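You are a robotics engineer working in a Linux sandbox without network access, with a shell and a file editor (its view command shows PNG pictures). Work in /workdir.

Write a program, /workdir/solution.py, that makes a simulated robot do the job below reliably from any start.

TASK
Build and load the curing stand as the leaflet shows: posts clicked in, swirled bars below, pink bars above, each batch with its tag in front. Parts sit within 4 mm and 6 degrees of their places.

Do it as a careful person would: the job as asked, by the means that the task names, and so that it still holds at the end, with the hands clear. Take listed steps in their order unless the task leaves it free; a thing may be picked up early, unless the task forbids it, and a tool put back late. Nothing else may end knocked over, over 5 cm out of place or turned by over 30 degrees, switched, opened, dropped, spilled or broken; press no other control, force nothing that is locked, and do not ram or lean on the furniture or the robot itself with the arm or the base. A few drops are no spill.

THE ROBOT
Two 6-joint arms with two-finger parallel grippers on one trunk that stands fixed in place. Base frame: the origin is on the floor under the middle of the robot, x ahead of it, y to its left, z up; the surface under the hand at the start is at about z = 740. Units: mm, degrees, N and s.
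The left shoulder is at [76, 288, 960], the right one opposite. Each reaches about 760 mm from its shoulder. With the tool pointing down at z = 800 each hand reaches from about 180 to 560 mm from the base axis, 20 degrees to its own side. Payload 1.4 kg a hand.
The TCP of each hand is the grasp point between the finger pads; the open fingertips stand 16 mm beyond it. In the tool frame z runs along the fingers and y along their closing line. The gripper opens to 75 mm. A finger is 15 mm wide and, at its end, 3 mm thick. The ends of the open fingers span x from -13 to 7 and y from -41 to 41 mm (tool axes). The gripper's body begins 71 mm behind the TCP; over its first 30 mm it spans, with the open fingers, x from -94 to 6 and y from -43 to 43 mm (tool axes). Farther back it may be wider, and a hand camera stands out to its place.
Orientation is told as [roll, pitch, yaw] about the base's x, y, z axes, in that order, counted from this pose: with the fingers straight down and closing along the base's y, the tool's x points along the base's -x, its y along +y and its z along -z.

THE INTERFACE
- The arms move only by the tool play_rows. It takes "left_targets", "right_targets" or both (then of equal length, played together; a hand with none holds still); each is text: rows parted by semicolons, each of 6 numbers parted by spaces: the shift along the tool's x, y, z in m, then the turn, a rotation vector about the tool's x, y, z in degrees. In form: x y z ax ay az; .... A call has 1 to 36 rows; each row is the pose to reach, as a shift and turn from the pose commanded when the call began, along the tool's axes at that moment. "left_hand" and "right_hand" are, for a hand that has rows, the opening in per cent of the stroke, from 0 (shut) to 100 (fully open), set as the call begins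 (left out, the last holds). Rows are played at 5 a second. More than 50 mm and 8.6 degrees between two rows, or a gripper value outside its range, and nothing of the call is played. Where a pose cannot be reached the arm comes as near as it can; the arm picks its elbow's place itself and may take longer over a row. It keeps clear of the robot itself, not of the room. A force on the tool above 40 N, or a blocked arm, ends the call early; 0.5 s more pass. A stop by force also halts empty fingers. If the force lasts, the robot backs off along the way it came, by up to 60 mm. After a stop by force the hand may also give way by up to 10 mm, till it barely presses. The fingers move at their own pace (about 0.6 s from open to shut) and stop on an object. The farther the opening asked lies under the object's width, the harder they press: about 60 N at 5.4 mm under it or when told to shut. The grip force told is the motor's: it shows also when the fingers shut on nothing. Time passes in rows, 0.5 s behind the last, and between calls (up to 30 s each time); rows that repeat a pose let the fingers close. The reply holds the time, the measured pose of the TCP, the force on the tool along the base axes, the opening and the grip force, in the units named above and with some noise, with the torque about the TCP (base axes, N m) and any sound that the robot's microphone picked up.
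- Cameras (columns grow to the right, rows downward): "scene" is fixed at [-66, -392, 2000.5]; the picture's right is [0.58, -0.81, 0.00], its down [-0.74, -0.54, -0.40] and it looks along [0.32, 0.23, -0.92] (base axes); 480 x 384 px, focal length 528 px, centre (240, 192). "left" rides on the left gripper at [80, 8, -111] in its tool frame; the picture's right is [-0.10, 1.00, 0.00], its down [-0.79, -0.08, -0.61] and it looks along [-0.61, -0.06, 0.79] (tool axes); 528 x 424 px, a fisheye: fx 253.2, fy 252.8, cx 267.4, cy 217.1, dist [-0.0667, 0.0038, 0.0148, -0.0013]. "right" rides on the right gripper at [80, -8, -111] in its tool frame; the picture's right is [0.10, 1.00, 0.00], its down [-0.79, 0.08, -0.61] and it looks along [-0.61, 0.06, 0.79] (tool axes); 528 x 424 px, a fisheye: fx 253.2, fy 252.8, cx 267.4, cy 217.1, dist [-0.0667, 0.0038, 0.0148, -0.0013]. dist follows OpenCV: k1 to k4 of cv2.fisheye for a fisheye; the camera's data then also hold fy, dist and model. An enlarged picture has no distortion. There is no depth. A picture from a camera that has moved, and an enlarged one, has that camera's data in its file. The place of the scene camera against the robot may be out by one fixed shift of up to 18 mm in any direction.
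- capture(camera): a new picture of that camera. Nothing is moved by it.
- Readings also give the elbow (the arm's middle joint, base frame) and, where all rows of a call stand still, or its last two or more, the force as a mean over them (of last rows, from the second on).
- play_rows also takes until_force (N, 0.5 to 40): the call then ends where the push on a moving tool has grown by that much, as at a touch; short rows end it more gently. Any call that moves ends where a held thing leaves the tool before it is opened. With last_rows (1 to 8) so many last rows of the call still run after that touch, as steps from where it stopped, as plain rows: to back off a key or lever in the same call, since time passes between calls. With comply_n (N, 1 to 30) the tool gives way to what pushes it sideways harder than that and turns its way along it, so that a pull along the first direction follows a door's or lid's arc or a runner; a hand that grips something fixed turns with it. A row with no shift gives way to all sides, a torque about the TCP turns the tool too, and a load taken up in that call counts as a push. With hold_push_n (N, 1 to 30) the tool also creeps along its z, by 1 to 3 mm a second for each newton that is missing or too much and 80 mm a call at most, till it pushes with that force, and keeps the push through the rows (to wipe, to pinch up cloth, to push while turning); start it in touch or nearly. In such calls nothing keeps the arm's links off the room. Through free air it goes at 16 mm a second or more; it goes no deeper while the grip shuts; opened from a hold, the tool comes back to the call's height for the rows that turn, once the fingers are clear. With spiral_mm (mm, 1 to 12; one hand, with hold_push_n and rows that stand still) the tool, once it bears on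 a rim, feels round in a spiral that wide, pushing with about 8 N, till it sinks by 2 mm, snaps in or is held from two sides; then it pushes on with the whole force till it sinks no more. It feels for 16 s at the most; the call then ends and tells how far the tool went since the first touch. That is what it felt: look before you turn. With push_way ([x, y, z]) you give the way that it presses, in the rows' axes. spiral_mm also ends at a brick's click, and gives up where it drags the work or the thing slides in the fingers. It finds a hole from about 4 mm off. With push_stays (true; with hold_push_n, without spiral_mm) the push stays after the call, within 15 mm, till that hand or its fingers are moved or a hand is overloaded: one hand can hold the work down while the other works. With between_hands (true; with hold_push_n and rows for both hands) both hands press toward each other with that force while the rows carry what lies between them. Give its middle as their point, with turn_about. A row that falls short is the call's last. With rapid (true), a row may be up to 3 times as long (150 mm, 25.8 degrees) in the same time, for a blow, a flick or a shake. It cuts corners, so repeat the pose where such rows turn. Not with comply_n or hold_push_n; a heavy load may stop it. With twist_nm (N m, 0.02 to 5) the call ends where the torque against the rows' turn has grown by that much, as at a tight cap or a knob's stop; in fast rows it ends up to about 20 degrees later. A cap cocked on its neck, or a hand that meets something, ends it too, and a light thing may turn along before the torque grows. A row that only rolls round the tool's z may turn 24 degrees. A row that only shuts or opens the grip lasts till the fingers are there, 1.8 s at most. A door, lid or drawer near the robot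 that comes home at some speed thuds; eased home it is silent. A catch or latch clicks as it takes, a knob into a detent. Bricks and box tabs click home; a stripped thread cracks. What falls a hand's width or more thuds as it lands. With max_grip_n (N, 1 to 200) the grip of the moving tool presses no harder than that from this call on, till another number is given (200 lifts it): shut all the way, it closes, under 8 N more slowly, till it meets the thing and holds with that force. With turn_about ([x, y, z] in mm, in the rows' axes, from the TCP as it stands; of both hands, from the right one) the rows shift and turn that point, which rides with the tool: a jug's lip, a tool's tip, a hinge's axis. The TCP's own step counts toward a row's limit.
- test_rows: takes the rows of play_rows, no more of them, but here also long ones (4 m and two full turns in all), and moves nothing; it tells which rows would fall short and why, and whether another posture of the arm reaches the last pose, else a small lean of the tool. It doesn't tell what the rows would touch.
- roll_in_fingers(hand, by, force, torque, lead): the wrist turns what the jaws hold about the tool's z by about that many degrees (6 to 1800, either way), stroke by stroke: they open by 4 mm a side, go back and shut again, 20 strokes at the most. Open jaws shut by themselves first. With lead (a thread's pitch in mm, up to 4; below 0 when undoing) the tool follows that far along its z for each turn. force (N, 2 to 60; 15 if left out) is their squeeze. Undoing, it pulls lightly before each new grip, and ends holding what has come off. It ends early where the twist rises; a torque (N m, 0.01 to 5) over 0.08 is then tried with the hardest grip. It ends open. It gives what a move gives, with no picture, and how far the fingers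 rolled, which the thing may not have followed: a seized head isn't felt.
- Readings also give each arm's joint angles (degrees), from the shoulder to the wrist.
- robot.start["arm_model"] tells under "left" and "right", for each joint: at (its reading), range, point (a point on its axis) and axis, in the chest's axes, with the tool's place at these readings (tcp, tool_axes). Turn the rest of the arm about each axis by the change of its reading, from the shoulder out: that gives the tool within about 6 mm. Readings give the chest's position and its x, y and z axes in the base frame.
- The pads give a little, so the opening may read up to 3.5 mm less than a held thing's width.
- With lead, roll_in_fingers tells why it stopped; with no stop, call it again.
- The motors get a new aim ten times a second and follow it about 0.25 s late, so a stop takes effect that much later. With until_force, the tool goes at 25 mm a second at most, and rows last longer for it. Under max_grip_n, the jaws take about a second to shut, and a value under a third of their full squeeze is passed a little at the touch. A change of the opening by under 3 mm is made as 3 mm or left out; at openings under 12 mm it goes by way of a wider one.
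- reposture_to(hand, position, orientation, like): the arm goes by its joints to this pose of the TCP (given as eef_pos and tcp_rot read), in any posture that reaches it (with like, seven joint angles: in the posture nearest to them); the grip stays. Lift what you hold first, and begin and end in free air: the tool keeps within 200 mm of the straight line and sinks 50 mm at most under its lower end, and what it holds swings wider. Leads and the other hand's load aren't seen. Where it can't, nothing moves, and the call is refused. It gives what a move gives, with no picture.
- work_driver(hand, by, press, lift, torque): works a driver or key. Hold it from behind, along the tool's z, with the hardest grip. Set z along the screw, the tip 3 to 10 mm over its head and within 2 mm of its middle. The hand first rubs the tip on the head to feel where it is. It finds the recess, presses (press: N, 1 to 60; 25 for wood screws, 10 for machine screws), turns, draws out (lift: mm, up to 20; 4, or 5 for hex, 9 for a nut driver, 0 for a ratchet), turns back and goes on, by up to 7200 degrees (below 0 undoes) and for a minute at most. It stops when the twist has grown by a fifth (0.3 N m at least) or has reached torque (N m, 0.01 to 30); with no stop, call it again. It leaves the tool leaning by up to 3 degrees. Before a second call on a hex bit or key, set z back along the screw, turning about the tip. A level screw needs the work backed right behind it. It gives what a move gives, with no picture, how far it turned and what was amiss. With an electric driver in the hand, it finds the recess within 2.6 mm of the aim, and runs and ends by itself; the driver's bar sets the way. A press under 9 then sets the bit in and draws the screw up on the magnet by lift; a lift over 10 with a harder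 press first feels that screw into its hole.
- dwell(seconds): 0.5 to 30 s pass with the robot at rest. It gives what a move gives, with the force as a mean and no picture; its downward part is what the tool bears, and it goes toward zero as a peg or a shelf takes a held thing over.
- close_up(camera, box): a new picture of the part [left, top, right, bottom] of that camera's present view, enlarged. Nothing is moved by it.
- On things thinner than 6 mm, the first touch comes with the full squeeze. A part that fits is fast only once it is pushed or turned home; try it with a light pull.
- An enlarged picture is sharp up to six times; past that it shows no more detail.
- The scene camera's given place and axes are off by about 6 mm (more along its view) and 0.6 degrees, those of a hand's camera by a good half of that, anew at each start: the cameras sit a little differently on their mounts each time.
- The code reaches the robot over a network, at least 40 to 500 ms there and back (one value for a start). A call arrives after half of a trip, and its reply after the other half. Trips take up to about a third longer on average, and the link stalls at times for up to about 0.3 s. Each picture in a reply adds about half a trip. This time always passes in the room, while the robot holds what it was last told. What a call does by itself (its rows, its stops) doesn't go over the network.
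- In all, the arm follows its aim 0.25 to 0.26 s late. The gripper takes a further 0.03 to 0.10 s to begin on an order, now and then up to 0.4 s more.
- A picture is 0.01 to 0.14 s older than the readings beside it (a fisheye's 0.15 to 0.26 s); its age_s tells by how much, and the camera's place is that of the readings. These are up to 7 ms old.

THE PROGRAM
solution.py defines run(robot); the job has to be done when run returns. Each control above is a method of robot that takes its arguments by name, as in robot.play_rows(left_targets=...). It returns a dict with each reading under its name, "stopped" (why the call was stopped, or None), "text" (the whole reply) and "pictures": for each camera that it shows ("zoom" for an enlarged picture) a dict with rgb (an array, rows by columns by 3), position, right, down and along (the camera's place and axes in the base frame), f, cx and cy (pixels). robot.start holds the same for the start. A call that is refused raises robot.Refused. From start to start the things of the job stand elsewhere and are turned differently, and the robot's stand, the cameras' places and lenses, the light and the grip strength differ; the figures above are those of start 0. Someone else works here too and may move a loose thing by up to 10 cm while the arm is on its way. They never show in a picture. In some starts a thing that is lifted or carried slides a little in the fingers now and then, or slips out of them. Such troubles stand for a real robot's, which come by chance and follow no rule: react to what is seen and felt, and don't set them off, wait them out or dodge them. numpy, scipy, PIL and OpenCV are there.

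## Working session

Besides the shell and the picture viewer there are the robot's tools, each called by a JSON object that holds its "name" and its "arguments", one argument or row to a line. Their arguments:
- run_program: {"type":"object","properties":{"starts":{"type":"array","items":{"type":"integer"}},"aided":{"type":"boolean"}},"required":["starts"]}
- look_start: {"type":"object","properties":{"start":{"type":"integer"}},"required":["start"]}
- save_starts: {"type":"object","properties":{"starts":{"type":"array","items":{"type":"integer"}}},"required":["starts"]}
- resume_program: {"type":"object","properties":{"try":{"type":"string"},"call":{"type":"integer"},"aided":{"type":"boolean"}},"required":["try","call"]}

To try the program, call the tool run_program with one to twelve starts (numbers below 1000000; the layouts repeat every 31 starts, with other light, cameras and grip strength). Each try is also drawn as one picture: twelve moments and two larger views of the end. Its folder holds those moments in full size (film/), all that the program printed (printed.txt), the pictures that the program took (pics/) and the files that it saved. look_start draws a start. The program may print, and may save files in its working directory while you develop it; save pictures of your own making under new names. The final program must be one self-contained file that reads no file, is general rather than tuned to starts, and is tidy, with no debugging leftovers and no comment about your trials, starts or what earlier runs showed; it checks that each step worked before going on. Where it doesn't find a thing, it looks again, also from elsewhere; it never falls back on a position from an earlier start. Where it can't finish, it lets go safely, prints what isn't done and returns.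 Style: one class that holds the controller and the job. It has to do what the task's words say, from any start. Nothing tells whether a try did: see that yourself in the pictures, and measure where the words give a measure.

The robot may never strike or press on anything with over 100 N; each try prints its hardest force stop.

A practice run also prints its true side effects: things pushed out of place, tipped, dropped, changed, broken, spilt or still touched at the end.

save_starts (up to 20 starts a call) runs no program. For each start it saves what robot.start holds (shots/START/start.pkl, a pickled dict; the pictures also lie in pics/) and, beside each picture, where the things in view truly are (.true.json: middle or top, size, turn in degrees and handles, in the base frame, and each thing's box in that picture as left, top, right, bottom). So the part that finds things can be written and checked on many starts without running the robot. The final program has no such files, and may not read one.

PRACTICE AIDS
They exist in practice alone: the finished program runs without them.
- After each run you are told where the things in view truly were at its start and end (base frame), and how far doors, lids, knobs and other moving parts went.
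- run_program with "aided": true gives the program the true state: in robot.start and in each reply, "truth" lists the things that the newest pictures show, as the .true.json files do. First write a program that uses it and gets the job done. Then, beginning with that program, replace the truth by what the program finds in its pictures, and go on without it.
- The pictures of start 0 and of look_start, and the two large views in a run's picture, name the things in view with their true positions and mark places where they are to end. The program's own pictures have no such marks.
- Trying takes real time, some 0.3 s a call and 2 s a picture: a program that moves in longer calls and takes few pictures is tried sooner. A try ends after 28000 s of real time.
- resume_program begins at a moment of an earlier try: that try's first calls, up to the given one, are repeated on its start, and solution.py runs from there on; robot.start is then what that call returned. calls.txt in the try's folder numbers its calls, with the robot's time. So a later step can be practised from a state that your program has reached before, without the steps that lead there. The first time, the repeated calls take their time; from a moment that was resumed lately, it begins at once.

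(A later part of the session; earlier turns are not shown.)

```bash
cd /workdir && sed -n '1,250p' parts/c_seeing.py
```

```text
# ---------------------------------------------------------------- the controller and the job

# What the filter holds for an arm: joint offsets, their change with reach and height, a shift of the
# shoulder, a turn of the tool, and a rest that holds only near the latest picture.
ARM_SPREAD = np.r_[0.7, [2.0] * 5, [0.3] * 6, 2, 2, 3, [0.3] * 3, [1.3] * 3, [0.3] * 3]
ARM_STATES = len(ARM_SPREAD)
ASTRAY = np.array([7, 7, 5, 0.5, 0.5, 0.5])             # how far a stretched or hindered arm may be off besides
LYING = np.array([1, 1, 0.003, 0.001, 0.001, 0.2])      # relative freedom of a thing on a level support
MAP_STEP = 2.0
STIFFNESS = np.array([80, 80, 80, 12, 12, 12])          # of the joints, in N m per radian
PULSE_GAIN = 0.6        # a pulse moves a joint by this share of what it asks beyond the friction
LOST_AIM = np.diag(np.array([3, 3, 3, 0.7, 0.7, 0.7]) ** 2)     # doubt about the commanded pose at the start or after a stop
MOUNT_DOUBT = np.diag(np.array([3.5, 3, 4, 0.25, 0.25, 0.25]) ** 2)       # about a camera's place on its hand
REACHES = (22, 5, 4, 3, 2, 2, 2)        # pixels scanned in the rounds of a fit; the first is a rough search

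REST = {hand: pose((300, 420 * SIDE[hand], 970), DOWN) for hand in SIDE}
# How a part is handled:
#   width, weight, foot     its width between the fingers, its weight, how far its underside lies below its origin
#   height, force           where in its frame it is gripped, and how hard
#   clear, depth, room      how far the fingers rise to clear it, how deep it sits, the room wanted round the fingers
#   slack                   the miss allowed over its seat
#   spread, play            how far it may be off when seen anew where it stood, and in the fingers
#   ahead, stride           how far it draws back toward the shoulder as it lands; the steps in which its seat is sought
#   narrow                  whether its seat takes enlarged pictures; in these it may be off by fine, or by one of the mixups
BAR_STYLE = Bag(width=28, weight=1.3, height=13, force=30, clear=42, depth=9, foot=BAR[2], room=4,
                slack=np.array([0.9, 0.7, 2.5, 1.5, 1.2, 0.6]), spread=np.array([2.5, 2.5, 0.75, 0.25, 0.25, 2]),
                play=np.array([2, 0.4, 3, 0.4, 2.5, 0.4]), ahead=1.8, stride=(2.0, 1.2, 1.2), narrow=False)
TAG_STYLE = Bag(width=50, weight=0, height=13, force=15, clear=34, depth=12, foot=TAG[2], room=2.5,
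                slack=np.array([0.3, 0.35, 2.5, 1.5, 1.5, 0.5]), spread=np.array([1.5, 1.5, 0.3, 0.3, 2, 1.5]),
                play=np.array([0.03, 0.4, 3, 1.5, 2.5, 0.4]), ahead=0.5, stride=(0.35, 0.5, 1.0),
                fine=np.array([0.03, 0.3, 0.3, 1.5, 1, 1.5]), mixups=[(0, 0, 2.3), (0, 0, -2.3)], narrow=True)
FACE_STYLE = Bag(**{**vars(TAG_STYLE), 'width': 3, 'force': 10, 'room': 4})      # a tag held by its faces, not by its edges
FLAT_STYLE = Bag(**{**vars(BAR_STYLE), 'width': 60, 'height': 8, 'clear': 45, 'foot': BAR[1]})
TALL_STYLE = Bag(**{**vars(BAR_STYLE), 'height': 24, 'clear': 45, 'foot': BAR[0]})
SHELF_STYLE = Bag(width=16, weight=2.0, height=14, force=200, clear=30, depth=PEG_UP, foot=0, room=1.5,
                  slack=np.array([0.45, 0.45, 2.5, 0.6, 1.2, 0.2]), spread=None,
                  play=np.array([2, 0.5, 2.5, 1, 2.5, 0.5]), ahead=0, stride=(0.6, 0.8, 0.25), narrow=False)
POST_STYLE = Bag(width=16, weight=0.15, height=POST_BODY - 18, force=200, clear=60, depth=PEG_DOWN, foot=PEG_DOWN, room=4,
                 slack=np.array([0.6, 0.5, 2.5, 1.5, 1.5, 4]), spread=np.array([1.0, 1.0, 0.2, 0.1, 0.1, 0.01]),
                 play=np.array([0.03, 0.4, 3, 0.3, 0.25, 0.01]), ahead=0, stride=(0.7, 0.9, 0),
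                 fine=np.array([0.03, 0.3, 0.3, 0.3, 0.25, 0.01]), mixups=[(0, 0, 0), (5, 0, 0), (-5, 0, 0)], narrow=True)
STYLES = {**{posture + soap: style for soap in SOAPS for posture, style in zip(POSTURES, (BAR_STYLE, FLAT_STYLE, TALL_STYLE))},
          'swirl tag': TAG_STYLE, 'rose tag': TAG_STYLE, 'post': POST_STYLE,
          'bottom shelf': SHELF_STYLE, 'green shelf': SHELF_STYLE}
# The share of its outline that has to be borne out for a part to count as seen.
PROOF = {'swirled bar': 0.7, 'pink bar': 0.66, 'swirl tag': 0.7, 'rose tag': 0.66, 'post': 0.55,
         'bottom shelf': 0.66, 'green shelf': 0.66}
PARTS = {'swirled bar': 6, 'swirl tag': 1, 'post': 4, 'green shelf': 1, 'pink bar': 6, 'rose tag': 1}
BATCH = dict(zip(SIDE, SOAPS))
# What a plan is asked for, in turn: so much reach and so much room to spare, with grasps that are so awkward.
DEMANDS = ((8, 8, 0), (5, 5, 0), (5, 2.5, 0), (4, 4, 1), (6, 2, 0), (6, 2, 1), (2.5, 2.5, 0), (2, 2, 1), (2, 2, 2),
           (0.5, 0.5, 0), (0.5, 0.5, 1), (0.5, 0.5, 2))
OPENINGS = np.array([8, 10, 13, 16, 20, 24])            # beyond a part's width
GRASP_SLACK = np.array([1.0, 1.0, 2.0, 1.5, 1.5, 1.2])
POST_LEAN, POST_SHORT = 15.0, 0.8       # a post lands leaning ahead by this angle, this far short of the hole's middle
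# Where a seat is sought, in strides along x, along y and round z.
SEARCH = np.array([(0, 0, 0), (1, 0, 0), (-1, 0, 0), (0, 0, 1), (0, 0, -1), (2, 0, 0), (-2, 0, 0), (0, 1, 0), (0, -1, 0),
                   (1, -1, 1), (-1, 1, -1), (1, 1, -1), (-1, -1, 1)])
CAGE = 7.0              # an opening within which a tag is free but cannot topple
HOVER = 4.0             # height over a seat's mouth at which a part is lined up


class Trouble(Exception):
    """A step did not work out; missing is the part, if any, that has to be looked for."""

    def __init__(self, message, missing=None):
        super().__init__(message)
        self.missing = missing


class Job:
    def __init__(self, robot):
        self.robot, self.reply = robot, robot.start
        self.aim = {hand: self.reading(hand) for hand in SIDE}
        self.nominal_mount = {hand: inv(self.reading(hand)) @ self.camera_pose(robot.start['pictures'][hand])
                              for hand in SIDE}
        self.mount = dict(self.nominal_mount)
        self.last_look = dict(self.aim)
        self.aim_doubt = {hand: LOST_AIM for hand in SIDE}
        self.stickiness = {hand: np.array([0.2, 0.05, 0, 0, 0, 0.05]) for hand in SIDE}
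        self.parts, self.task = [], Bag(hand='right')
        self.bottom, self.green, self.rack = self.marks = [
            self.new_part(kind) for kind in ('bottom shelf', 'green shelf', 'rack')]
        self.table = Bag(T=None, number=len(self.marks))
        self.cov = np.diag(np.r_[ARM_SPREAD, ARM_SPREAD, np.zeros(6 * len(self.marks) + 6)] ** 2)
        self.state = np.zeros(len(self.cov))
        self.keep_out = [(np.eye(4), np.array([((0, -2000, 0), (2000, 2000, TABLE - 1))]))]

    def new_part(self, kind, T=None):
        """T is the part's pose, grip its pose in the hand that holds it, seat its pose on the base that carries it.

        Its origin is the base and seat that it was taken from; failed lists the grasps that did not work."""
        self.parts.append(Bag(kind=kind, style=STYLES.get(kind), T=T, hand=None, grip=None, base=None, seat=None,
                              origin=None, stripes=None, failed=[], done=False, number=len(self.parts)))
        return self.parts[-1]

    # ------------------------------------------------------------ where the hands truly are

    def reading(self, hand):
        turn = Rotation.from_euler('xyz', self.reply[hand + '_tcp_rot'], degrees=True).as_matrix()
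        return pose(self.reply[hand + '_eef_pos'], turn @ DOWN)

    def angles(self, hand):
        swing, lift, _, elbow, pitch, sway, roll = self.reply[hand + '_joint angles']
        return np.array([-SIDE[hand] * swing, lift, elbow, pitch, SIDE[hand] * (sway - 90), SIDE[hand] * roll])

    def opening(self, hand):
        return self.reply[hand + '_opening']

    @staticmethod
    def camera_pose(picture):
        u, _, vt = np.linalg.svd(np.c_[picture['right'], picture['down'], picture['along']])
        return pose(picture['position'], u @ vt)

    def arm_states(self, hand):
        return np.arange(ARM_STATES) + ARM_STATES * (hand == 'right')

    def mark_states(self, mark):
        return np.arange(6) + 2 * ARM_STATES + 6 * mark.number

    def error_rows(self, hand, read):
        """The matrix that turns the filter's state into the step from a read pose to the true one."""
        J = chain(hand, joints(hand, read))[1]
        reach = (np.hypot(*(read[:2, 3] - shoulder(hand)[:2])) - 400) / 150
        rows = np.zeros((6, len(self.state)))
        rows[:, self.arm_states(hand)] = np.c_[J, J[:, 1:4] * reach, J[:, 1:4] * (read[2, 3] - 900) / 100,
                                               np.eye(6)[:, :3], np.eye(6)[:, 3:] @ read[:3, :3], np.eye(6)]
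        return rows

    def true_pose(self, hand, read=None):
        read = self.reading(hand) if read is None else read
        return nudged(read, self.error_rows(hand, read) @ self.state)

    def read_pose(self, hand, T):
        """What the arm reads when the tool is truly at T."""
        read = T
        for _ in range(3):
            read = nudged(read, offset(self.true_pose(hand, read), T))
        return read

    def doubt(self, mark, spread, afresh=False):
        """Widens the filter's doubt about a landmark's pose; afresh drops all it knew of it."""
        k = self.mark_states(mark)
        if afresh:
            self.cov[k], self.cov[:, k] = 0, 0
        self.cov[k, k] += np.asarray(spread) ** 2

    def pin_table(self):
        """Gives the table the frame of the bottom shelf as it lies now, so that what is learnt later moves both alike."""
        source = np.arange(len(self.state))
        source[self.mark_states(self.table)] = self.mark_states(self.bottom)
        self.table.T, self.cov = self.bottom.T, self.cov[np.ix_(source, source)]

    # ------------------------------------------------------------ seeing

    def view_from(self, hand, picture):
        gains = white_balance(picture['rgb'])
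        return Bag(hand=hand, read=self.reading(hand), tool=self.true_pose(hand), mount=self.mount[hand], gains=gains,
                   opening=self.opening(hand), image=softened(picture['rgb']) * gains, lens=picture)

    def enlarged(self, view, point):
        """The view's surroundings of a point, three times as large."""
        u, v = (int(n) for n in np.clip(pixels_of(view, point), 88, np.array(view.image.shape[1::-1]) - 88))
        picture = self.robot.close_up(camera=view.hand, box=[u - 88, v - 88, u + 88, v + 88])['pictures']['zoom']
        mount = view.mount @ pose(R=(inv(self.camera_pose(view.lens)) @ self.camera_pose(picture))[:3, :3])
        return Bag(**{**vars(view), 'mount': mount, 'image': softened(picture['rgb']) * view.gains, 'lens': picture})

    def capture(self, hand):
        return self.view_from(hand, self.robot.capture(camera=hand)['pictures'][hand])

    def look(self, hand):
        """A registered view; one that shows nothing as expected is taken again once the arm has had time to settle."""
        view = self.capture(hand)
        self.register(view)
        if max(view.support.values(), default=0) < 0.6:
            self.reply = self.robot.dwell(seconds=1)
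            view = self.capture(hand)
            self.register(view)
        return view

    def calibrate(self, views):
        """Finds where a camera sits on its hand from the outline of the fingers; gives the share of it that is borne out."""
        nominal = mount = self.nominal_mount[views[0].hand]
        for reach in (30, 7, 5, 3, 2, 2, 2):
            bare = [Bag(image=view.image, lens=view.lens, tool=np.eye(4), mount=mount) for view in views]
            steps, J = map(np.concatenate, zip(*(self.scan(b, placed(inv(mount), finger_outline(view.opening)), mount, reach)
                                                 for b, view in zip(bare, views))))
            if mount is nominal:
                mount = nudged(mount, consensus(steps, -J, MOUNT_DOUBT))
            else:
                mount = nudged(mount, improvement(steps, -J, np.linalg.inv(MOUNT_DOUBT), offset(nominal, mount))[0])
        self.mount[views[0].hand] = mount
        for view in views:
            view.mount = mount
        return borne_out(steps).mean()

    def pose_in(self, view, part):
        if part.hand is None:
            return part.T
        return (view.tool if part.hand == view.hand else self.true_pose(part.hand)) @ part.grip

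    def clear_sight(self, view, points, own=None, behind=0.0):
        """Which points show in the view, not hidden by the hand, the trunk or a part other than own."""
        eye = (view.tool @ view.mount)[:3, 3]
        clear = in_picture(view, points)
        between_fingers = own and own.hand and own.style is TAG_STYLE
        covers = [(view.tool, hand_boxes(view.opening), -1.0 if between_fingers else 1.5), (view.tool @ inv(view.read), TRUNK, 0)]
        covers += [(self.pose_in(view, part), BOXES[part.kind], 1.5) for part in self.parts
                   if part is not own and part.T is not None and own is not False]
        for T, boxes, grow in covers:
            back = inv(T)
            clear[clear] = ~crosses(apply(back, points[clear]), apply(back, eye), boxes, grow, behind)
        return clear

    def showing(self, view, part, T):
        """The samples of a part's outline, in its own frame, that the view shows with the part at T."""
        eye = apply(inv(T), (view.tool @ view.mount)[:3, 3])
        rows = outline(part.kind, eye, view.lens.get('model') != 'fisheye')
        if part.stripes is not None:
            rows = np.r_[rows[np.abs(rows[:, 4]) < 0.5], part.stripes]
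        if part.kind != 'post':
            rows = rows[~crosses(rows[:, :3], eye, BOXES[part.kind], -0.5)]
        return rows[self.clear_sight(view, apply(T, rows[:, :3]), part, 3.0)]

    def find_foot(self, view, bar):
        """Corrects the grip of a bar that still stands on the table: its near end begins at the outermost edge."""
        T, (x, _, z) = view.tool @ bar.grip, BAR
        T[2, 3] = TABLE + np.abs(T[2, :3]) @ BAR
        edge = line((-x, -10, -z), (-x, 10, -z), (-1, 0, -1), ANY, 1)
        steps, J = self.scan(self.enlarged(view, apply(T, (-x, 0, -z))), edge, T, 27)
        peak = peaks(np.median(steps, 0)[None])[0]
        pixels = (np.nonzero(peak >= min(8, peak.max()))[0][-1] - len(peak) // 2) / 2
        shift = pixels / (J[:, :3].mean(0) @ T[:3, 0])
        self.note('foot', T[2, 3] - (view.tool @ bar.grip)[2, 3], shift)
        bar.grip = inv(view.tool) @ T @ pose((shift if abs(shift) < 5 else 0, 0, 0))

    def learn_stripes(self, view, bar):
        """Takes the stripes of a held bar as its outline, in place of the cross edges that they look like."""
        T, (x, _, z), rows = view.tool @ bar.grip, BAR, []
        for y, sense in product((-9, -3, 3, 9), (-1, 1)):
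            rows += [line((-x, y, 2 - z), (-x, y, z - 3), (0, 0, sense), BRIGHT, 0.4),
                     line((3 - x, y, z), (x - 3, y, z), (sense, 0, 0), BRIGHT, 0.5)]
        rows = np.vstack(rows)
        rows[:, 3:6] = 0, 1, 0
        steps = self.scan(view, rows, T, 1)[0]
        rows = rows[(steps.argmax(1) == 3) & (steps[:, 3] > 8) & self.clear_sight(view, apply(T, rows[:, :3]), bar)]
        bar.stripes = rows if len(rows) > 20 else None

    @staticmethod
```

```bash
cd /workdir && sed -n '250,478p' parts/c_seeing.py
```

```text
    @staticmethod
    def scan(view, rows, T, reach):
        """The colour steps across outline samples placed at T, and their pixels' gradients for a step of T."""
        rows = placed(T, rows)
        steps, gradient = edge_steps(view, rows, reach)
        return steps, lever(rows[:, :3], T[:3, 3], gradient)

    def fit(self, views, part, start, spread, pivot=None):
        """The part's pose by its outline, and the share of that outline which the pictures bear out.

        The spread tells how far it may be from start, along its own axes and turned about its origin or a pivot."""
        root = np.kron(np.eye(2), start[:3, :3]) * spread
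        if pivot is not None:
            root[:3, 3:] = np.radians(np.cross(root[3:, 3:].T, start[:3, 3] - pivot)).T
        T, support, cov = start, 0.0, root @ root.T
        for k, reach in enumerate(REACHES):
            if k in (0, 1, 3):
                shown = [(view, rows) for view in views for rows in [self.showing(view, part, T)] if len(rows)]
            if sum(len(rows) for _, rows in shown) < 12:
                return start, 0.0
            steps, J = map(np.concatenate, zip(*(self.scan(view, rows, T, reach) for view, rows in shown)))
            if k == 0:
                T = nudged(T, consensus(steps, J, cov))
            else:
                T = nudged(T, improvement(steps, J, np.linalg.inv(cov), offset(start, T))[0])
                support = borne_out(steps).mean()
        return T, support

    def top_view(self, view, grid):
        """The view laid onto a grid of points, and where the hand and the picture's rim leave it clear."""
        coarse = grid[::2, ::2]
        clear = self.clear_sight(view, coarse.reshape(-1, 3), False).reshape(coarse.shape[:2]).astype(np.uint8)
        return (cv2.GaussianBlur(sample(view.image, pixels_of(view, grid)), (0, 0), 0.6),
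                cv2.erode(clear, None).repeat(2, 0).repeat(2, 1)[:len(grid), :grid.shape[1]])

    def search(self, views, kind, start, span, turns, count=1):
        """The likeliest poses of a level part within span (x, y) of start, by the outline of its top."""
        rows = placed(pose(R=start[:3, :3]), outline(kind, start[2, :3] * 1e5 + 1e-3))
        rows = rows[rows[:, 2] > rows[:, 2].max() - 2]
        of_wood = kind in SHELF_OUTLINE or kind == 'rack'
        radius = int(np.linalg.norm(rows[:, :2], axis=1).max() / MAP_STEP) + 5
        xs, ys = (np.arange(-n, n + 1) * MAP_STEP for n in np.array(span) // MAP_STEP + radius)
        grid = np.stack(np.meshgrid(xs, ys, [rows[:, 2].mean()], indexing='ij'), -1)[:, :, 0] + start[:3, 3]
        edges, seen, tint = 0, 1e-3, np.ones(grid.shape[:2])
        for view in views:
            top, clear = self.top_view(view, grid)
            slope = np.gradient(top, axis=0) + 1j * np.gradient(top, axis=1)
            if of_wood:
                step = -slope @ rows[0, 9:12]
            else:
                step = (slope ** 2).mean(2) + 1.5 * (slope[..., 0] - slope[..., 2]) ** 2
                tint = np.minimum(tint, np.where(clear, unlike_table(top), 1))
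            weight = clear * unit((view.tool @ view.mount)[:3, 3] - grid)[..., 2] ** 4
            edges, seen = edges + weight * step / (np.abs(step) + (12 if of_wood else 30)), seen + weight
        edges, tint = edges / seen, cv2.morphologyEx(tint, cv2.MORPH_CLOSE, np.ones((5, 5)))
        field = cv2.GaussianBlur(np.dstack([edges.real, edges.imag, tint * (seen > 2e-3)]).astype(np.float32), (0, 0), 0.8)
        scores = []
        for turn in turns:
            turned = placed(pose(R=rz(turn)), rows)
            out = unit(turned[:, 6:8])
            way = (out @ [1, 1j]) ** (1 if of_wood else 2)
            kernel = np.zeros((2 * radius + 1, 2 * radius + 1, 3), np.float32)
            filled = np.array([0, 0, 0 if of_wood else 1.5])
            for shift, value in ((0, np.c_[way.real, way.imag, 0 * way.real]), (-3, filled), (4, -filled)):
                np.add.at(kernel, tuple(np.round((turned[:, :2] + shift * out).T / MAP_STEP).astype(int) + radius), value)
            scores.append(cv2.matchTemplate(field, kernel, cv2.TM_CCORR))
        best, which, poses = np.max(scores, 0), np.argmax(scores, 0), []
        for _ in range(count):
            i, j = np.unravel_index(best.argmax(), best.shape)
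            poses.append(nudged(start, np.r_[xs[i + radius], ys[j + radius], 0, 0, 0, turns[which[i, j]]]))
            best[max(i - 4, 0):i + 5, max(j - 4, 0):j + 5] = -np.inf
        return poses

    def register(self, view, guesses=None, least=0.3):
        """Fits the landmarks in a view and updates the filter with those of which the least share is borne out."""
        hand, near = view.hand, self.arm_states(view.hand)[-6:]
        keep = np.exp(-np.linalg.norm(offset(self.last_look[hand], view.read) * [1, 1, 1, 3, 3, 3]) / 120 - 0.03)
        self.last_look[hand] = view.read
        self.state[near] *= keep
        self.cov[near] *= keep
        self.cov[:, near] *= keep
        self.cov[near, near] += (1 - keep ** 2) * ARM_SPREAD[-6:] ** 2
        marks = [mark for mark in self.marks if mark.T is not None and mark.hand is None]
        for mark in marks:
            self.doubt(mark, (0.05 if mark is self.rack else 0.15) * LYING)
        match = self.agree(view, marks, guesses or {}, least)
        if max(match.support, default=0) < 0.7 and not guesses:
            self.cov[near, near] += ASTRAY ** 2
            wide = self.agree(view, marks, {}, 0.85)
            if wide.marks:
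                match = wide
            else:
                self.cov[near, near] -= ASTRAY ** 2
        if not match.marks:
            bars = [part for part in self.parts if part.base is self.table and part.T is not None and 'bar' in part.kind]
            bars.sort(key=lambda bar: -len(self.showing(view, bar, bar.T)))
            match = self.agree(view, bars[:3], {}, 0.55)
        gain = self.cov @ match.rows.T @ np.linalg.inv(match.before)
        expected = self.true_pose(hand, view.read)
        self.state += gain @ match.step
        self.cov -= gain @ (match.before - match.after) @ gain.T
        for mark in self.marks + [self.table]:
            k = self.mark_states(mark)
            if mark.T is not None:
                mark.T, self.state[k] = nudged(mark.T, self.state[k]), 0
        self.carry_along()
        view.tool = nudged(view.read, offset(view.read, expected) + match.step[:6])
        view.support = {mark.kind: share for mark, share in zip(match.marks, match.support)}

    def carry_along(self):
        for part in self.parts[len(self.marks):]:
            if part.base is not None and part.T is not None:
                part.T = part.base.T @ part.seat

    def agree(self, view, marks, guesses, least):
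        """Aligns the view with those of the parts that it bears out; a part that is no landmark counts as roughly known."""
        while True:
            G, noise = self.error_rows(view.hand, view.read), [0.15, 0.15, 0.15, 0.06, 0.06, 0.06]
            for mark in marks:
                if mark.number < len(self.marks):
                    G, noise = np.r_[G, np.eye(len(self.state))[self.mark_states(mark)]], noise + [0.05] * 3 + [0.02] * 3
                else:
                    rows = riding(mark.T[:3, 3] - self.table.T[:3, 3]) @ np.eye(len(self.state))[self.mark_states(self.table)]
                    G, noise = np.r_[G, rows], noise + [2, 2, 0.2, 0.1, 0.1, 1]
            before = G @ self.cov @ G.T + np.diag(np.square(noise))
            step, after, support = self.align(view, marks, guesses, before)
            if min(support, default=1) >= least:
                return Bag(marks=marks, support=support, rows=G, step=step, before=before, after=after)
            marks = [mark for mark, share in zip(marks, support) if share >= least]

    def align(self, view, marks, guesses, before):
        """The steps of the tool and the landmarks that best explain a view, their covariance and support."""
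        expected, prior = self.error_rows(view.hand, view.read) @ self.state, np.linalg.inv(before)
        step = np.concatenate([np.zeros(6)] + [offset(m.T, guesses.get(m.kind, m.T)) for m in marks])
        for k, reach in enumerate((9, 7, 5) + REACHES[1:] if guesses else REACHES):
            view.tool = nudged(view.read, expected + step[:6])
            poses = [nudged(mark.T, step[6 * i + 6:6 * i + 12]) for i, mark in enumerate(marks)]
            if k in (0, 1, 3):
                shown = [self.showing(view, mark, T) for mark, T in zip(marks, poses)]
            used = [i for i, rows in enumerate(shown) if len(rows) >= 25]
            if not used:
                return 0 * step, before, [0.0] * len(marks)
            scans = [self.scan(view, shown[i], poses[i], reach) for i in used]
            steps, own = map(np.concatenate, zip(*scans))
            owner = np.repeat(used, [len(shown[i]) for i in used])
            arms = np.array([T[:3, 3] - view.tool[:3, 3] for T in poses])[owner]
            J = np.hstack([-own - np.c_[0 * arms, np.radians(np.cross(arms, own[:, :3]))]]
                          + [own * (owner == i)[:, None] for i in range(len(marks))])
            if reach == REACHES[0]:
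                step = step + consensus(steps, J, before)
            else:
                change, after = improvement(steps, J, prior, step)
                step = step + change
        return step, after, [borne_out(steps)[owner == i].mean() if i in used else 0.0 for i in range(len(marks))]

    def colours(self, views, T, points):
        """The colours, from all views that show them, of points given in the frame T."""
        points = apply(T, points)
        return np.concatenate([sample(v.image, pixels_of(v, points)[None])[0][self.clear_sight(v, points, False)]
                               for v in views])

    def find_shelves(self, view):
        """Poses for the shelves that a view shows well, told apart by their end blocks."""
        guesses = {}
        ends = [(x, y, SHELF_TOP) for x in range(-24, 25, 8) for y in (-158, -150, 150, 158)]
        for T in self.search([view], 'green shelf', pose((380, 0, TABLE)), (220, 260), np.arange(-21, 22, 3), 14):
            T, support = self.fit([view], self.green, T, [4, 4, 5, 2, 2, 1.5])
            dots = self.colours([view], T, ends)
            for kind, fits in (('green shelf', dots[:, 1] > dots[:, 0] + 12), ('bottom shelf', wooden(dots))):
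                if len(dots) < 7 or support < 0.45 or fits.mean() < 0.75:
                    continue
                score = support * len(self.showing(view, self.green, T)) ** 0.5
                if score > guesses.get(kind, (0, None))[0]:
                    guesses[kind] = score, T
        return {kind: T for kind, (_, T) in guesses.items()}

    def holder_side(self, view, shelf):
        """Below zero where a view shows a shelf's tag holder as its pose has it, above zero where it shows it opposite."""
        walls = (lattice((x, -28, SHELF_TOP), (x, 28, SHELF_TOP), 4) for x in (-70, 70))
        near, far = (wooden(self.colours([view], shelf.T, wall)) for wall in walls)
        return (far.sum() + 1) / (len(far) + 2) - (near.sum() + 1) / (len(near) + 2)

    def adopt(self, view, guesses):
        """Registers a view from guessed poses; a landmark that is new or far from its place starts afresh."""
        for mark in self.marks:
            if mark.kind in guesses:
                T, G = guesses[mark.kind], self.error_rows(view.hand, view.read)[:3]
                allowed = 8 + 4 * np.sqrt(np.trace(G @ self.cov @ G.T))
                if mark.T is None or np.linalg.norm(offset(mark.T, T)[:2]) > allowed:
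                    mark.T = pose((*T[:2, 3], TABLE + (RACK[2] if mark is self.rack else 0)), rz(heading(T)))
                    self.doubt(mark, 50 * LYING, afresh=True)
        self.register(view, guesses, 0.6)

    def find_rack(self, view):
        start = pose((*apply(self.bottom.T, (120, 0, 0))[:2], TABLE + RACK[2]))
        trials = self.search([view], 'rack', start, (70, 120), np.arange(-15, 16, 2), 4)
        T, support = max((self.fit([view], self.rack, T, 9 * LYING) for T in trials), key=lambda fit: fit[1])
        return {'rack': T} if support > 0.5 else {}

    def occupied(self, points, but=None):
        """Whether one of the points lies in a known part."""
        return any(inside(points, part.T, BOXES[part.kind]).any() for part in self.parts
                   if part is not but and part.T is not None and part.hand is None)

    def borne_singly(self, views, part, T):
        """The share of a part's outline that the views bear out, where each may be a little off in its own way."""
        shares = [self.fit([view], part, T, (0.7, 0.7, 0.3, 0.1, 0.1, 0.3))[1] for view in views]
        return np.average(shares, weights=[len(self.showing(view, part, T)) + 1e-6 for view in views])

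    def candidates(self, views, kind, start, span, spread):
        """(support, kind, pose) of what is shaped like a bar or a tag near start and is no known part, best first."""
        half, posture, found = BOXES[kind][0, 1], kind[:-len(plain(kind))], []
        core, face = (half - 8).clip(0), (half - (6, 5, 0)).clip(0)
        body, top = lattice(-core, core, 12), lattice(face * [-1, -1, 1], face, 6)

        def looks_like(T):
            """Each view has a vote, since glare may bleach a bar's top in one of them."""
            votes = [soap_kind(self.colours([view], T, top)) for view in views] if 'bar' in kind else [kind]
            return max(filter(None, votes), key=votes.count, default=None)

        for T in self.search(views, kind, start, span, np.arange(-90, 90, 6), 100):
            if not self.occupied(apply(T, body)) and looks_like(T):
                part = Bag(kind=posture + looks_like(T), stripes=None, hand=None)
                T, support = self.fit(views, part, T, spread)
                if support > 0.55 and sunk(kind, T) > 3:
                    T, support = self.fit(views, part, raised(T, sunk(kind, T)), np.multiply(spread, 0.6))
                if support > 0.55 and sunk(kind, T) < 4 and not self.occupied(T[None, :3, 3]) and looks_like(T):
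                    found.append((self.borne_singly(views, part, T), posture + looks_like(T), T))
        return sorted((item for item in found if item[0] > PROOF[plain(item[1])] + 0.05), key=lambda item: -item[0])
```

```bash
cd /workdir && cat parts/d_moving.py; cat tfree.py; cat ed.py; cat build.sh
```

```text
    # ------------------------------------------------------------ moving

    def note(self, *words):
        pass

    def play(self, hand, aims, opening=None, **options):
        """Commands the tool through the poses, one to a row; False where the robot stopped on the way.

        Poses that would graze the trunk are shifted ahead, the farther the more often the robot has balked at them."""
        skin_points = hand_points(round(max(self.opening(hand), opening or 0)))
        if opening is not None:
            options[hand + '_hand'] = float(np.clip(opening / 0.75, 0, 100))
        aims, berth = list(aims), 1.0
        for _ in range(len(aims) // 12 + 6):
            path = [self.aim[hand]]
            while aims and len(path) <= 36:
                step = offset(path[-1], aims[0])
                share = 1 / (int(max(np.linalg.norm(step[:3]) / 38, np.linalg.norm(step[3:]) / 8.3)) + 1)
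                aim = aims.pop(0) if share == 1 else nudged(path[-1], share * step)
                path.append(pose((intrusion(apply(aim, skin_points), berth), 0, 0)) @ aim)
            rows = [offset(np.eye(4), inv(path[0]) @ aim) * [1e-3, 1e-3, 1e-3, 1, 1, 1] for aim in path[1:]]
            options[hand + '_targets'] = ';'.join(' '.join('%.5f' % v for v in row) for row in rows)
            self.reply = self.robot.play_rows(**options)
            short = re.search(r'out of reach.*?row (\d+)', self.reply['text'])
            way = np.linalg.norm(offset(path[0], path[-1]) * [1, 1, 1, 3, 3, 3])
            self.aim[hand], self.aim_doubt[hand] = path[-1], self.aim_doubt[hand] + LOST_AIM * (0.002 + way / 4000)
            if short or self.reply['stopped']:
                self.aim[hand], self.aim_doubt[hand] = self.reading(hand), 4 * LOST_AIM
            if 'heard' in self.reply['text'] or self.reply['stopped']:  # dev
                self.note('STOP', self.reply['stopped'], [l for l in self.reply['text'].split('\n') if 'heard' in l], self.opening(hand))
            self.check_hold(hand)
            if self.reply['stopped']:
                return False
            if short:
                self.note('SHORT', len(path) - 1, [l[55:] for l in self.reply['text'].split('\n') if 'out of reach' in l])
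                self.renew_aim(hand)
                aims, berth = path[int(short[1]) + 2:] + aims, min(berth + 1.5, 4)
            if not aims:
                break
        return True

    def renew_aim(self, hand):
        """Commands the pose that the arm has, so that the commanded pose is known again after a row has fallen short."""
        with suppress(self.robot.Refused):
            self.robot.reposture_to(hand=hand, position=self.reply[hand + '_eef_pos'],
                                    orientation=self.reply[hand + '_tcp_rot'], like=self.reply[hand + '_joint angles'])
            self.aim_doubt[hand] = LOST_AIM / 4

    def check_hold(self, hand):
        part = self.held(hand)
        if part and (self.opening(hand) < 0.5 * part.style.width or 'left the tool' in (self.reply['stopped'] or '')):
            part.T, part.hand = self.true_pose(hand) @ part.grip, None
            raise Trouble('the %s slipped out' % part.kind, part)

    def posture(self, hand, T, least_bend=0.0):
        return joints(hand, self.read_pose(hand, T), least_bend)

    def aim_for(self, hand, q, lead=0.0, push=(0, 0, 0)):
        """The command, led by some degrees, under which the arm rests at q and pushes so with the foot of its load."""
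        part, (T, J), torque = self.held(hand), chain(hand, q), 0
        if part:
            style = part.style
            arm = T[:3, :3] @ apply(part.grip, (0, 0, -style.foot))
            torque = (np.degrees(J[:3].T) @ np.add(push, (0, 0, style.weight)) + J[3:].T @ np.cross(arm, push)) / 1000
        return chain(hand, q + lead + np.degrees(torque / STIFFNESS))[0]

    def correct_aim(self, hand, lack, scatter):
        """Learns where the commanded pose truly is from the degrees by which joints fell short of their places."""
        H, P = np.linalg.inv(chain(hand, self.angles(hand))[1]), self.aim_doubt[hand]
        gain = P @ H.T @ np.linalg.inv(H @ P @ H.T + np.diag(scatter ** 2))
        change = gain @ lack
        change /= max(np.abs(change / np.sqrt(P.diagonal())).max() / 2.5, 1)
        self.aim[hand], self.aim_doubt[hand] = nudged(self.aim[hand], -change), P - gain @ H @ P

    def glide(self, hand, targets, pace=35.0, opening=None, by_joints=False, push=(0, 0, 0)):
        """Moves the tool through true poses, on straight lines or by its joints, leading each by its friction.

        The joints turn slowly on short ways, which lead close to things, since they do not all lag alike."""
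        corners = [self.reading(hand)] + [self.read_pose(hand, T) for T in targets]
        mark, sense, aims = joints(hand, corners[0]), np.zeros(6), []
        for A, B in zip(corners, corners[1:]):
            step, a, b = offset(A, B), joints(hand, A), joints(hand, B)
            rate = 1.3 if not by_joints else 7 if np.linalg.norm(step[:2]) > 60 else 3.5
            n = int(1.5 * max(np.linalg.norm(step[:3]) / pace, np.linalg.norm(step[3:]) / 6, np.abs(b - a).max() / rate)) + 2
            for u in np.minimum(np.arange(1, n + 2) / n, 1):
                u = u * u * (3 - 2 * u)
                q = a + u * (b - a) if by_joints else joints(hand, nudged(A, step * u))
                moved = np.abs(q - mark) > 0.06
                sense, mark = np.where(moved, np.sign(q - mark), sense), np.where(moved, q, mark)
                aims.append(self.aim_for(hand, q, sense * friction(q), push))
        arrived = self.play(hand, aims, opening)
        self.note('glide', hand, offset(corners[-1], self.reading(hand)), 'q', q, q - self.angles(hand), sense)
        if arrived and by_joints and 'out of reach' not in self.reply['text']:
            self.correct_aim(hand, q - self.angles(hand), np.where(sense, 0.2, 0.8))
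        return arrived

    def misses(self, hand, goal, tip, swing):
        """The miss of a point of the tool from its place in the read pose goal, and the joints' effect on it.

        With swing the sideways miss is taken from the arc that the shoulder alone would describe."""
        now, J = self.reading(hand), chain(hand, self.angles(hand))[1]
        rows = riding(now[:3, :3] @ tip)
        arc = rows[:3] @ J[:, 1]
        rows[:2] -= swing * np.outer(arc[:2] / arc[2], rows[2])
        return rows @ offset(now, goal), rows @ J

    def pulse(self, hand, step):
        """Turns the joints by a small step with a short pulse, after which friction holds them."""
        q = self.angles(hand)
        pulse = np.sign(step) * (friction(q) + self.stickiness[hand]) + step / PULSE_GAIN
        if not self.play(hand, [self.aim_for(hand, q, pulse)] * 2 + [self.aim_for(hand, q + step)]):
            return False
        lack = (q + step - self.angles(hand)) / PULSE_GAIN
        self.pulsed(hand, q, step, pulse)
        self.correct_aim(hand, lack, np.where(step, 0.3 + 0.5 * np.abs(step), 1.5))
        self.stickiness[hand] = np.clip(self.stickiness[hand] + 0.25 * np.clip(lack * np.sign(step), -0.4, 0.4), -0.4, 0.6)
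        return True

    def shoulder_turn(self, hand, q, height):
        """The step of the joints that lifts the tool by the shoulder alone."""
        return np.eye(6)[1] * height / chain(hand, q)[1][2, 1]

    def trim(self, hand, T, slack, tip=PAD, swing=False, pulses=20):
        """Pulses the joints until the tool is at a true pose.

        All joints make the rough steps; the light ones of the wrist make the fine ones."""
        goal = self.read_pose(hand, T)
        trace = []  # dev
        for _ in range(pulses):
            miss, J = self.misses(hand, goal, tip, swing)
            share = np.abs(miss) / slack
            trace.append('%.1f%s' % (share.max(), 'xyzrpw'[share.argmax()]))  # dev
            if share.max() < 1:
                break
            if share[2:5].max() > 1 or np.abs(miss[:2]).max() > 2.2:
                J = J / [[1.5], [1.5], [2], [0.5], [0.5], [0.5]]
                step = np.linalg.solve(J.T @ J + 0.3 * np.eye(6), J.T @ (miss / [1.5, 1.5, 2, 0.5, 0.5, 0.5]))
                step[np.abs(step) < 0.15] = 0
                trace[-1] += '*'  # dev
            else:
                step = np.r_[0, 0, 0, np.linalg.solve(J[[0, 1, 5], 3:], (miss * (share > 0.6))[[0, 1, 5]])]
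                step[np.abs(step) < 0.3 * np.abs(step).max()] = 0
            if not self.pulse(hand, step / max(np.abs(step).max() / 1.5, 1)):
                break
        self.note('trim', hand, ' '.join(trace), offset(goal, self.reading(hand)), 'st', self.stickiness[hand])

    def pulsed(self, *a):
        pass

    def swung(self, hand, T, height):
        """The true pose that lies so much higher than T by a turn of the shoulder alone."""
        q = self.posture(hand, T)
        return self.true_pose(hand, chain(hand, q + self.shoulder_turn(hand, q, height))[0])

    def swing(self, hand, height):
        """Raises or lowers the tool by the shoulder alone: friction holds the other joints, so the way is exact."""
        q = self.angles(hand)
        turn = self.shoulder_turn(hand, q, height)
        lead = np.sign(turn) * friction(q)
        return self.play(hand, [self.aim_for(hand, q, lead + u * turn) for u in (0.3, 0.55, 0.75, 0.9, 1, 1)])

    def press(self, hand, q, forces):
        """Pushes straight down from the posture q with one force after the other."""
        return self.play(hand, [self.aim_for(hand, q, push=(0, 0, -force)) for force in forces])

    def set_fingers(self, hand, opening, force=None):
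        options = {} if force is None else {'max_grip_n': force}
        self.play(hand, [self.aim[hand]] * (2 if opening else 6), opening, **options)

    # ------------------------------------------------------------ finding a way

    def reaches(self, hand, T, margin=6.0):
        return joint_margin(self.posture(hand, T)) >= margin

    def obstacles(self, but=None):
        return solids([(part.T, HULLS[part.kind]) for part in self.parts
                       if part.T is not None and part.hand is None and part is not but] + self.keep_out)

    def neighbours(self, part):
        """All obstacles to a part but the table, which comes last."""
        return tuple(values[:-1] for values in self.obstacles(part))

    def clearance(self, hand, T, carried, obstacles, berth=0.0):
        """How far points carried by the tool at T stay from the obstacles, and from a berth round the robot."""
        points = apply(T, carried)
        room = gap(points, obstacles)
        return min(room, gap(apply(self.read_pose(hand, T), carried), ROBOT) - berth) if points[:, 0].min() < 210 else room

    def route(self, hand, start, goal, carried, obstacles):
        """The corners of a clear and low way by the joints from start to goal; None if there is none.

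        It passes higher than a bar stands and keeps 14 mm from everything, except near its ends."""
        ends = [(T[:3, 3], min(self.clearance(hand, T, carried, obstacles) - 2.5, 1.5)) for T in (start, goal)]

        def tool_at(q):
            return self.true_pose(hand, chain(hand, q)[0])

        def passable(a, b):
            step = offset(tool_at(a), tool_at(b))
            n = int(max(np.linalg.norm(step[:3]) / 10, np.linalg.norm(step[3:]) / 4)) + 1
            for k in sorted(range(1, n + 1), key=lambda k: k % 4):
                T = tool_at(a + (b - a) * k / n)
                needed = min(14, *(least + 0.2 * np.linalg.norm(T[:2, 3] - p[:2]) for p, least in ends))
                if self.clearance(hand, T, carried, obstacles) < needed:
                    return False
            return True

        def lifts(T, height):
            """Postures over T at a height: straight up, or leaning or drawn aside, as far as the arm reaches.

            The shoulder had best turn plainly one way on the descent, or its friction is not foreseen."""
            outward, low = unit((T[:3, 3] - shoulder(hand)) * [1, 1, 0]), self.posture(hand, T)
            ahead, lean = np.eye(6)[0], np.r_[0, 0, 0, np.cross(outward, [0, 0, 1])]
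            for step in (0 * lean, 15 * lean, 30 * ahead, -30 * ahead, 30 * lean, 15 * lean - 40 * ahead, 70 * ahead):
                q = self.posture(hand, nudged(raised(T, max(height - T[2, 3], 0)), step), 24).clip(JOINT_LOW, JOINT_HIGH)
                plain = np.r_[q[0], low[1] - 4, q[2:]]
                if height > T[2, 3] + 20 and abs(low[1] - q[1]) < 4 and passable(low, plain):
                    yield plain
                if passable(low, q):
                    yield q

        heights = [start[2, 3], goal[2, 3]]
        if np.linalg.norm(offset(start, goal)[:2]) > 40:
            heights += [TABLE + 2 * BAR[2] + 10 - (carried @ T[2, :3]).min() for T in (start, goal)]
        for height in np.arange(min(max(heights), 1000), 1030, 20):
            ups = list(islice(lifts(start, height), 3))
            for down in islice(lifts(goal, height), 3 if ups else 0):
                for up in ups:
                    if passable(up, down):
                        corners = [start, tool_at(up), tool_at(down), goal]
                        return [B for A, B in zip(corners, corners[1:]) if np.abs(offset(A, B)).max() > 1] or [goal]
        return None

    def held(self, hand):
        return next((part for part in self.parts if part.hand == hand), None)

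    @staticmethod
    def loaded_hand(part, grip):
        """Points on the skin of the hand and of the part that it holds."""
        return np.vstack([hand_points(part.style.width)] + [apply(grip, skin(low, high, 14)) for low, high in BOXES[part.kind]])

    def travel(self, hand, goal, opening=None):
        """Takes the tool, with what it holds, round everything to a true pose."""
        other = 'left' if hand == 'right' else 'right'
        if np.linalg.norm(self.true_pose(other)[:3, 3] - REST[other][:3, 3]) > 40 and goal is not REST[hand]:
            self.travel(other, REST[other])
        if opening and opening < self.opening(hand) - 3:
            self.set_fingers(hand, opening)
        part = self.held(hand)
        carried = self.loaded_hand(part, part.grip) if part else hand_points(opening or round(self.opening(hand)))
        corners = self.route(hand, self.true_pose(hand), goal, carried, self.obstacles())
        if corners is None:
            raise Trouble('the %s hand finds no clear way' % hand)
        if not self.glide(hand, corners, 30 if part else 40, opening, by_joints=True):
            raise Trouble('the %s hand was stopped: %s' % (hand, self.reply['stopped']))
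from fb import *
import glob,re
np.set_printoptions(precision=1,suppress=True,linewidth=200)
acc=[]
for f in sorted(glob.glob('runs/0[4-6]*/log.txt'))[int(sys.argv[1])::2]:
    run=f[5:-8]
    if int(run[:3])<49: continue
    cur=None
    for l in open(f):
        m=re.match(r'(\d+) \d+ plan (.*?) \d+ (\w+) turn .*? tilt (\S+) lean (\S+) at (\[.*?\]) open (\d+)',l)
        if m: cur=dict(n=int(m[1]),kind=m[2],hand=m[3],k=0,tilt=float(m[4])) if int(m[7])>50 and 'tag' in m[2] else None
        if not cur: continue
        m=re.match(r'(\d+) \d+ close ',l)
        if m: cur['last']=int(m[1])
        m=re.match(r'(\d+) \d+ miss ',l)
        if m: cur['hover']=cur['last']
        m=re.match(r'(\d+) \d+ in \[(.*?)\] seen \[(.*?)\]',l)
        if m:
            cur['k']+=1
            if cur['k']>12: continue
            seen=np.array(m[3].split(),float)
            try: j,c=load(run,int(m[1])); jh,ch=load(run,cur['hover'])
            except Exception: continue
            tag=j.of_kind(cur['kind'])[0]; tagh=jh.of_kind(cur['kind'])[0]
            mouth=c.under@pose((SLOT_X,0,SHELF_TOP)); row=[run,cur['kind'],cur['hand'],cur['k'],seen[2]]
            def at_mouth(T):
                M=inv(mouth)@T; foot=apply(M,(0,0,-18)); return foot[0]-min(foot[2],0)*M[0,2],foot[2]
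            row+=[at_mouth(c.partT)]
            B,s=j.fit([c],tag,c.partT,np.array([2,.3,2,1.5,1.5,1.5]),apply(c.tool,PAD)); row+=[at_mouth(B)]
            Bh,sh=jh.fit([ch],tagh,ch.partT,np.array([2,.3,2,1.5,1.5,1.5]),apply(ch.tool,PAD))
            dx=apply(inv(ch.partT)@Bh,(0,0,13))[0]-apply(inv(c.tool@inv(ch.tool)@ch.partT)@c.partT,(0,0,13))[0]
            B2,s2=j.fit([c],tag,c.tool@inv(ch.tool)@Bh,np.array([.03,.3,.3,1.5,1,1.5]),apply(c.tool,PAD)); row+=[at_mouth(B2),sh]
            acc.append(row)
pickle.dump(acc,open('v/acc%s.pkl'%sys.argv[1],'wb'))
def sub(path,a,b,cnt=1):
    path='/workdir/parts/'+path
    s=open(path).read(); assert s.count(a)>=1,(path,a); open(path,'w').write(s.replace(a,b) if cnt==0 else s.replace(a,b,cnt))
def between(path,a,b,new):
    path='/workdir/parts/'+path
    s=open(path).read(); i=s.index(a); k=s.index(b,i) if b else len(s); open(path,'w').write(s[:i]+new+s[k:])
A,B,C,D,E,F='a_geometry.py b_models.py c_seeing.py d_moving.py e_job.py f_job.py'.split()
cat /workdir/parts/*.py > /workdir/core.py
```

```bash
cd /workdir && cat tj5.py; ls runs | tail -30; python3 tj5.py 2>&1 | tail -50
```

```text
import glob,re
import numpy as np
from collections import defaultdict
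np.set_printoptions(precision=1,suppress=True)
lay=defaultdict(list)
for f in sorted(glob.glob('runs/0[5-6]*/log.txt')):
    cur=None; s=re.search(r'start(\d+)',f)
    if not s or int(f[5:8])<51: continue
    s=int(s[1])
    for l in open(f):
        m=re.match(r'(\d+) \d+ plan (.*?) \d+ (\w+) turn .*? tilt (\S+) lean (\S+) at (\[.*?\]) open (\d+) spare (\S+) \[.*?\] J3 (\S+)',l)
        if m:
            cur=dict(s=s,n=int(m[1]),t='%s t%.0f l%s s%s J%.0f'%(m[3][0],float(m[4]),m[5],m[8],float(m[9])),fol=[],lands=0,off=np.zeros(6),k=0) if m[2]=='swirl tag' else None
            if cur: lay[s%31].append(cur)
        if not cur: continue
        m=re.match(r'(\d+) \d+ follow \w+ tag \d+ \[(.*?)\] (\S+)',l)
        if m: cur['fol'].append(np.array(m[2].split(),float))
        m=re.match(r'(\d+) \d+ grip .*? \[(.*?)\] (\S+)',l)
        if m and cur['k']==0: cur['off']+=np.array(m[2].split(),float)
        m=re.match(r'(\d+) \d+ close \[(.*?)\] \[.*?\] (\S+)',l)
        if m and cur['k']==0: cur['off']+=np.array(m[2].split(),float); cur['k']=1
        if re.match(r'\d+ \d+ in \[',l): cur['lands']+=1
        m=re.match(r'(\d+) \d+ result',l)
        if m: cur['calls']=int(m[1])-cur['n']; cur=None
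for k in sorted(lay):
    for c in lay[k]:
        if c['k']: print(k,c['s'],c['t'],'fol',np.sum(c['fol'],0)[[0,4,5]],len(c['fol']),'off',c['off'][[2,4]],c.get('calls'),c['lands'])
061_start28
061_start29
061_start30
062_start20
063_start20
064_start158
064_start189
064_start190
064_start191
064_start192
064_start20
064_start22
064_start25
064_start29
064_start51
064_start53
064_start82
065_start193
065_start194
065_start195
065_start196
065_start197
065_start198
065_start199
065_start200
065_start201
065_start202
065_start203
065_start204
066_start201
0 155 l t25 l-6 s8 J58 fol [ 0.5  0.9 -1.7] 1 off [-1.5  5.5] 123 8
0 186 r t20 l-3 s2 J43 fol [-1.9  2.  -1.1] 5 off [-2.  11.8] 216 6
1 156 l t20 l-6 s8 J66 fol [-0.4  0.5 -0.5] 1 off [-0.8  1. ] 43 1
1 187 l t20 l-6 s8 J67 fol [ 0.1  2.  -0.6] 2 off [-1.7  1.6] 170 6
2 157 l t20 l-6 s8 J78 fol [-0.4  1.5 -1. ] 2 off [-1.9 -0.3] 70 3
2 188 l t20 l-6 s8 J77 fol [-1.2  1.4 -2. ] 3 off [-0.2  0.5] 38 2
3 158 l t20 l-6 s8 J47 fol [-0.3  2.2 -1.2] 4 off [ 1.6 -2. ] 43 1
3 158 l t25 l-6 s8 J57 fol [-0.3  2.9 -1.3] 4 off [-0.4  1. ] 55 2
3 189 l t25 l-6 s8 J56 fol [ 1.1  3.1 -3. ] 3 off [-1.3  6.3] 80 1
4 159 l t20 l-6 s8 J81 fol [-0.2  1.5  0.2] 2 off [-2.2  1.8] 45 2
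4 190 l t20 l-6 s8 J81 fol [-1.1 -0.8 -2.9] 2 off [-0.9  0. ] 34 1
5 160 l t20 l-6 s8 J64 fol [-0.1  0.7 -1.5] 3 off [-0.5  0.4] 50 1
5 191 l t20 l-6 s8 J64 fol [-1.6 -0.1 -2.7] 3 off [-3.2  0.5] 36 1
6 161 l t20 l-6 s8 J73 fol [-0.3  0.6 -0.5] 1 off [0.7 0.8] 33 1
6 192 l t20 l-6 s8 J74 fol [-0.4  0.3  0.1] 1 off [-2.5  1.2] 26 1
7 162 l t20 l-6 s8 J60 fol [-1.   1.6  0.3] 3 off [-1.4 -0.5] 46 1
10 134 l t20 l-6 s8 J70 fol [-0.3  0.2 -1.7] 3 off [0.1 0.7] 54 1
10 165 l t20 l-6 s8 J70 fol [-0.5  1.1 -1.4] 2 off [-2.2  1.1] 42 2
11 166 l t20 l-6 s8 J80 fol [-0.  2. -1.] 2 off [-0.6  0.5] 67 3
12 136 l t20 l-6 s8 J72 fol [19.2  8.5 -0.3] 3 off [-0.8 -0.1] 40 1
12 167 l t20 l-6 s8 J72 fol [ 0.2  0.5 -0.3] 1 off [-0.2  0.7] 34 1
13 168 l t20 l-6 s8 J80 fol [-0.4  1.2 -0.5] 2 off [-1.2  1.6] 39 1
14 169 l t20 l-6 s8 J72 fol [-0.1  0.6 -0.6] 1 off [-1.9  2.6] 46 3
15 139 l t32 l-6 s8 J48 fol [-0.2  2.1  1. ] 2 off [  0.9 -17.4] 260 29
15 201 l t35 l-6 s0.50 J35 fol [-5.  -3.6  2. ] 5 off [1.2 4. ] 237 7
16 171 l t20 l-6 s8 J83 fol [-0.1  1.6  0.1] 2 off [-0.5  3.4] 31 1
17 172 l t20 l-6 s8 J65 fol [ 0.   0.4 -0.6] 1 off [1.3 0.7] 73 2
18 142 l t20 l-6 s8 J58 fol [ 0.   1.1 -0.6] 3 off [-1.2 -0.5] 48 1
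18 173 l t20 l-6 s8 J57 fol [-0.2  0.6 -0.6] 2 off [-1.9  0.1] 33 1
19 174 l t25 l-6 s2.50 J39 fol [-0.2  0.5 -0.4] 1 off [-1.7  3.2] 86 3
20 20 l t20 l-6 s8 J75 fol [ 0.   2.7 -2.1] 3 off [-1.6  3.4] 42 1
20 20 l t20 l-6 s8 J75 fol [-0.   2.5 -1.9] 3 off [-2.7  3. ] 45 2
20 51 l t20 l-6 s8 J75 fol [-0.8  1.4 -3.9] 4 off [-1.2  2.1] 61 2
20 82 l t20 l-6 s8 J75 fol [-0.3  1.3 -0.3] 2 off [-2.6  3.9] 67 2
21 21 l t20 l-6 s8 J77 fol [-0.2  0.5 -0.6] 1 off [-0.   0.2] 62 1
22 22 l t20 l-6 s8 J77 fol [-0.3  1.5 -1. ] 2 off [-0.8  3.2] 63 3
22 22 l t20 l-6 s8 J78 fol [-0.4  1.6 -0.7] 2 off [-0.8  2.5] 30 1
22 53 l t20 l-6 s8 J78 fol [-0.1  1.6 -0.9] 2 off [-6.3  4.3] 85 3
23 23 l t20 l-6 s8 J65 fol [-0.1  1.4 -1.4] 2 off [-0.  -0.5] 28 1
24 24 l t20 l-6 s8 J83 fol [-0.1  1.9 -0.4] 3 off [-1.6  1.3] 74 3
25 25 l t20 l-6 s8 J69 fol [-1.3 -0.5 -1.7] 2 off [-1.   0.6] 44 1
26 26 l t20 l-6 s8 J74 fol [-0.1  1.9 -1.7] 3 off [-0.3  0.4] 31 1
27 27 l t20 l-6 s8 J62 fol [-0.6  2.5 -0.6] 3 off [-2.8  2.1] 60 3
28 28 l t20 l-6 s8 J68 fol [-0.3  0.8 -0.7] 2 off [ 1.3 -0.2] 57 1
29 29 l t20 l-6 s8 J74 fol [-0.2  0.5  0. ] 1 off [-0.9  2.9] 35 1
29 29 l t20 l-6 s8 J74 fol [-0.4  0.6 -0.1] 1 off [-1.7  1.6] 36 1
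30 30 l t20 l-6 s8 J83 fol [-0.3  1.2 -0.9] 2 off [-1.5  1.2] 76 2
```

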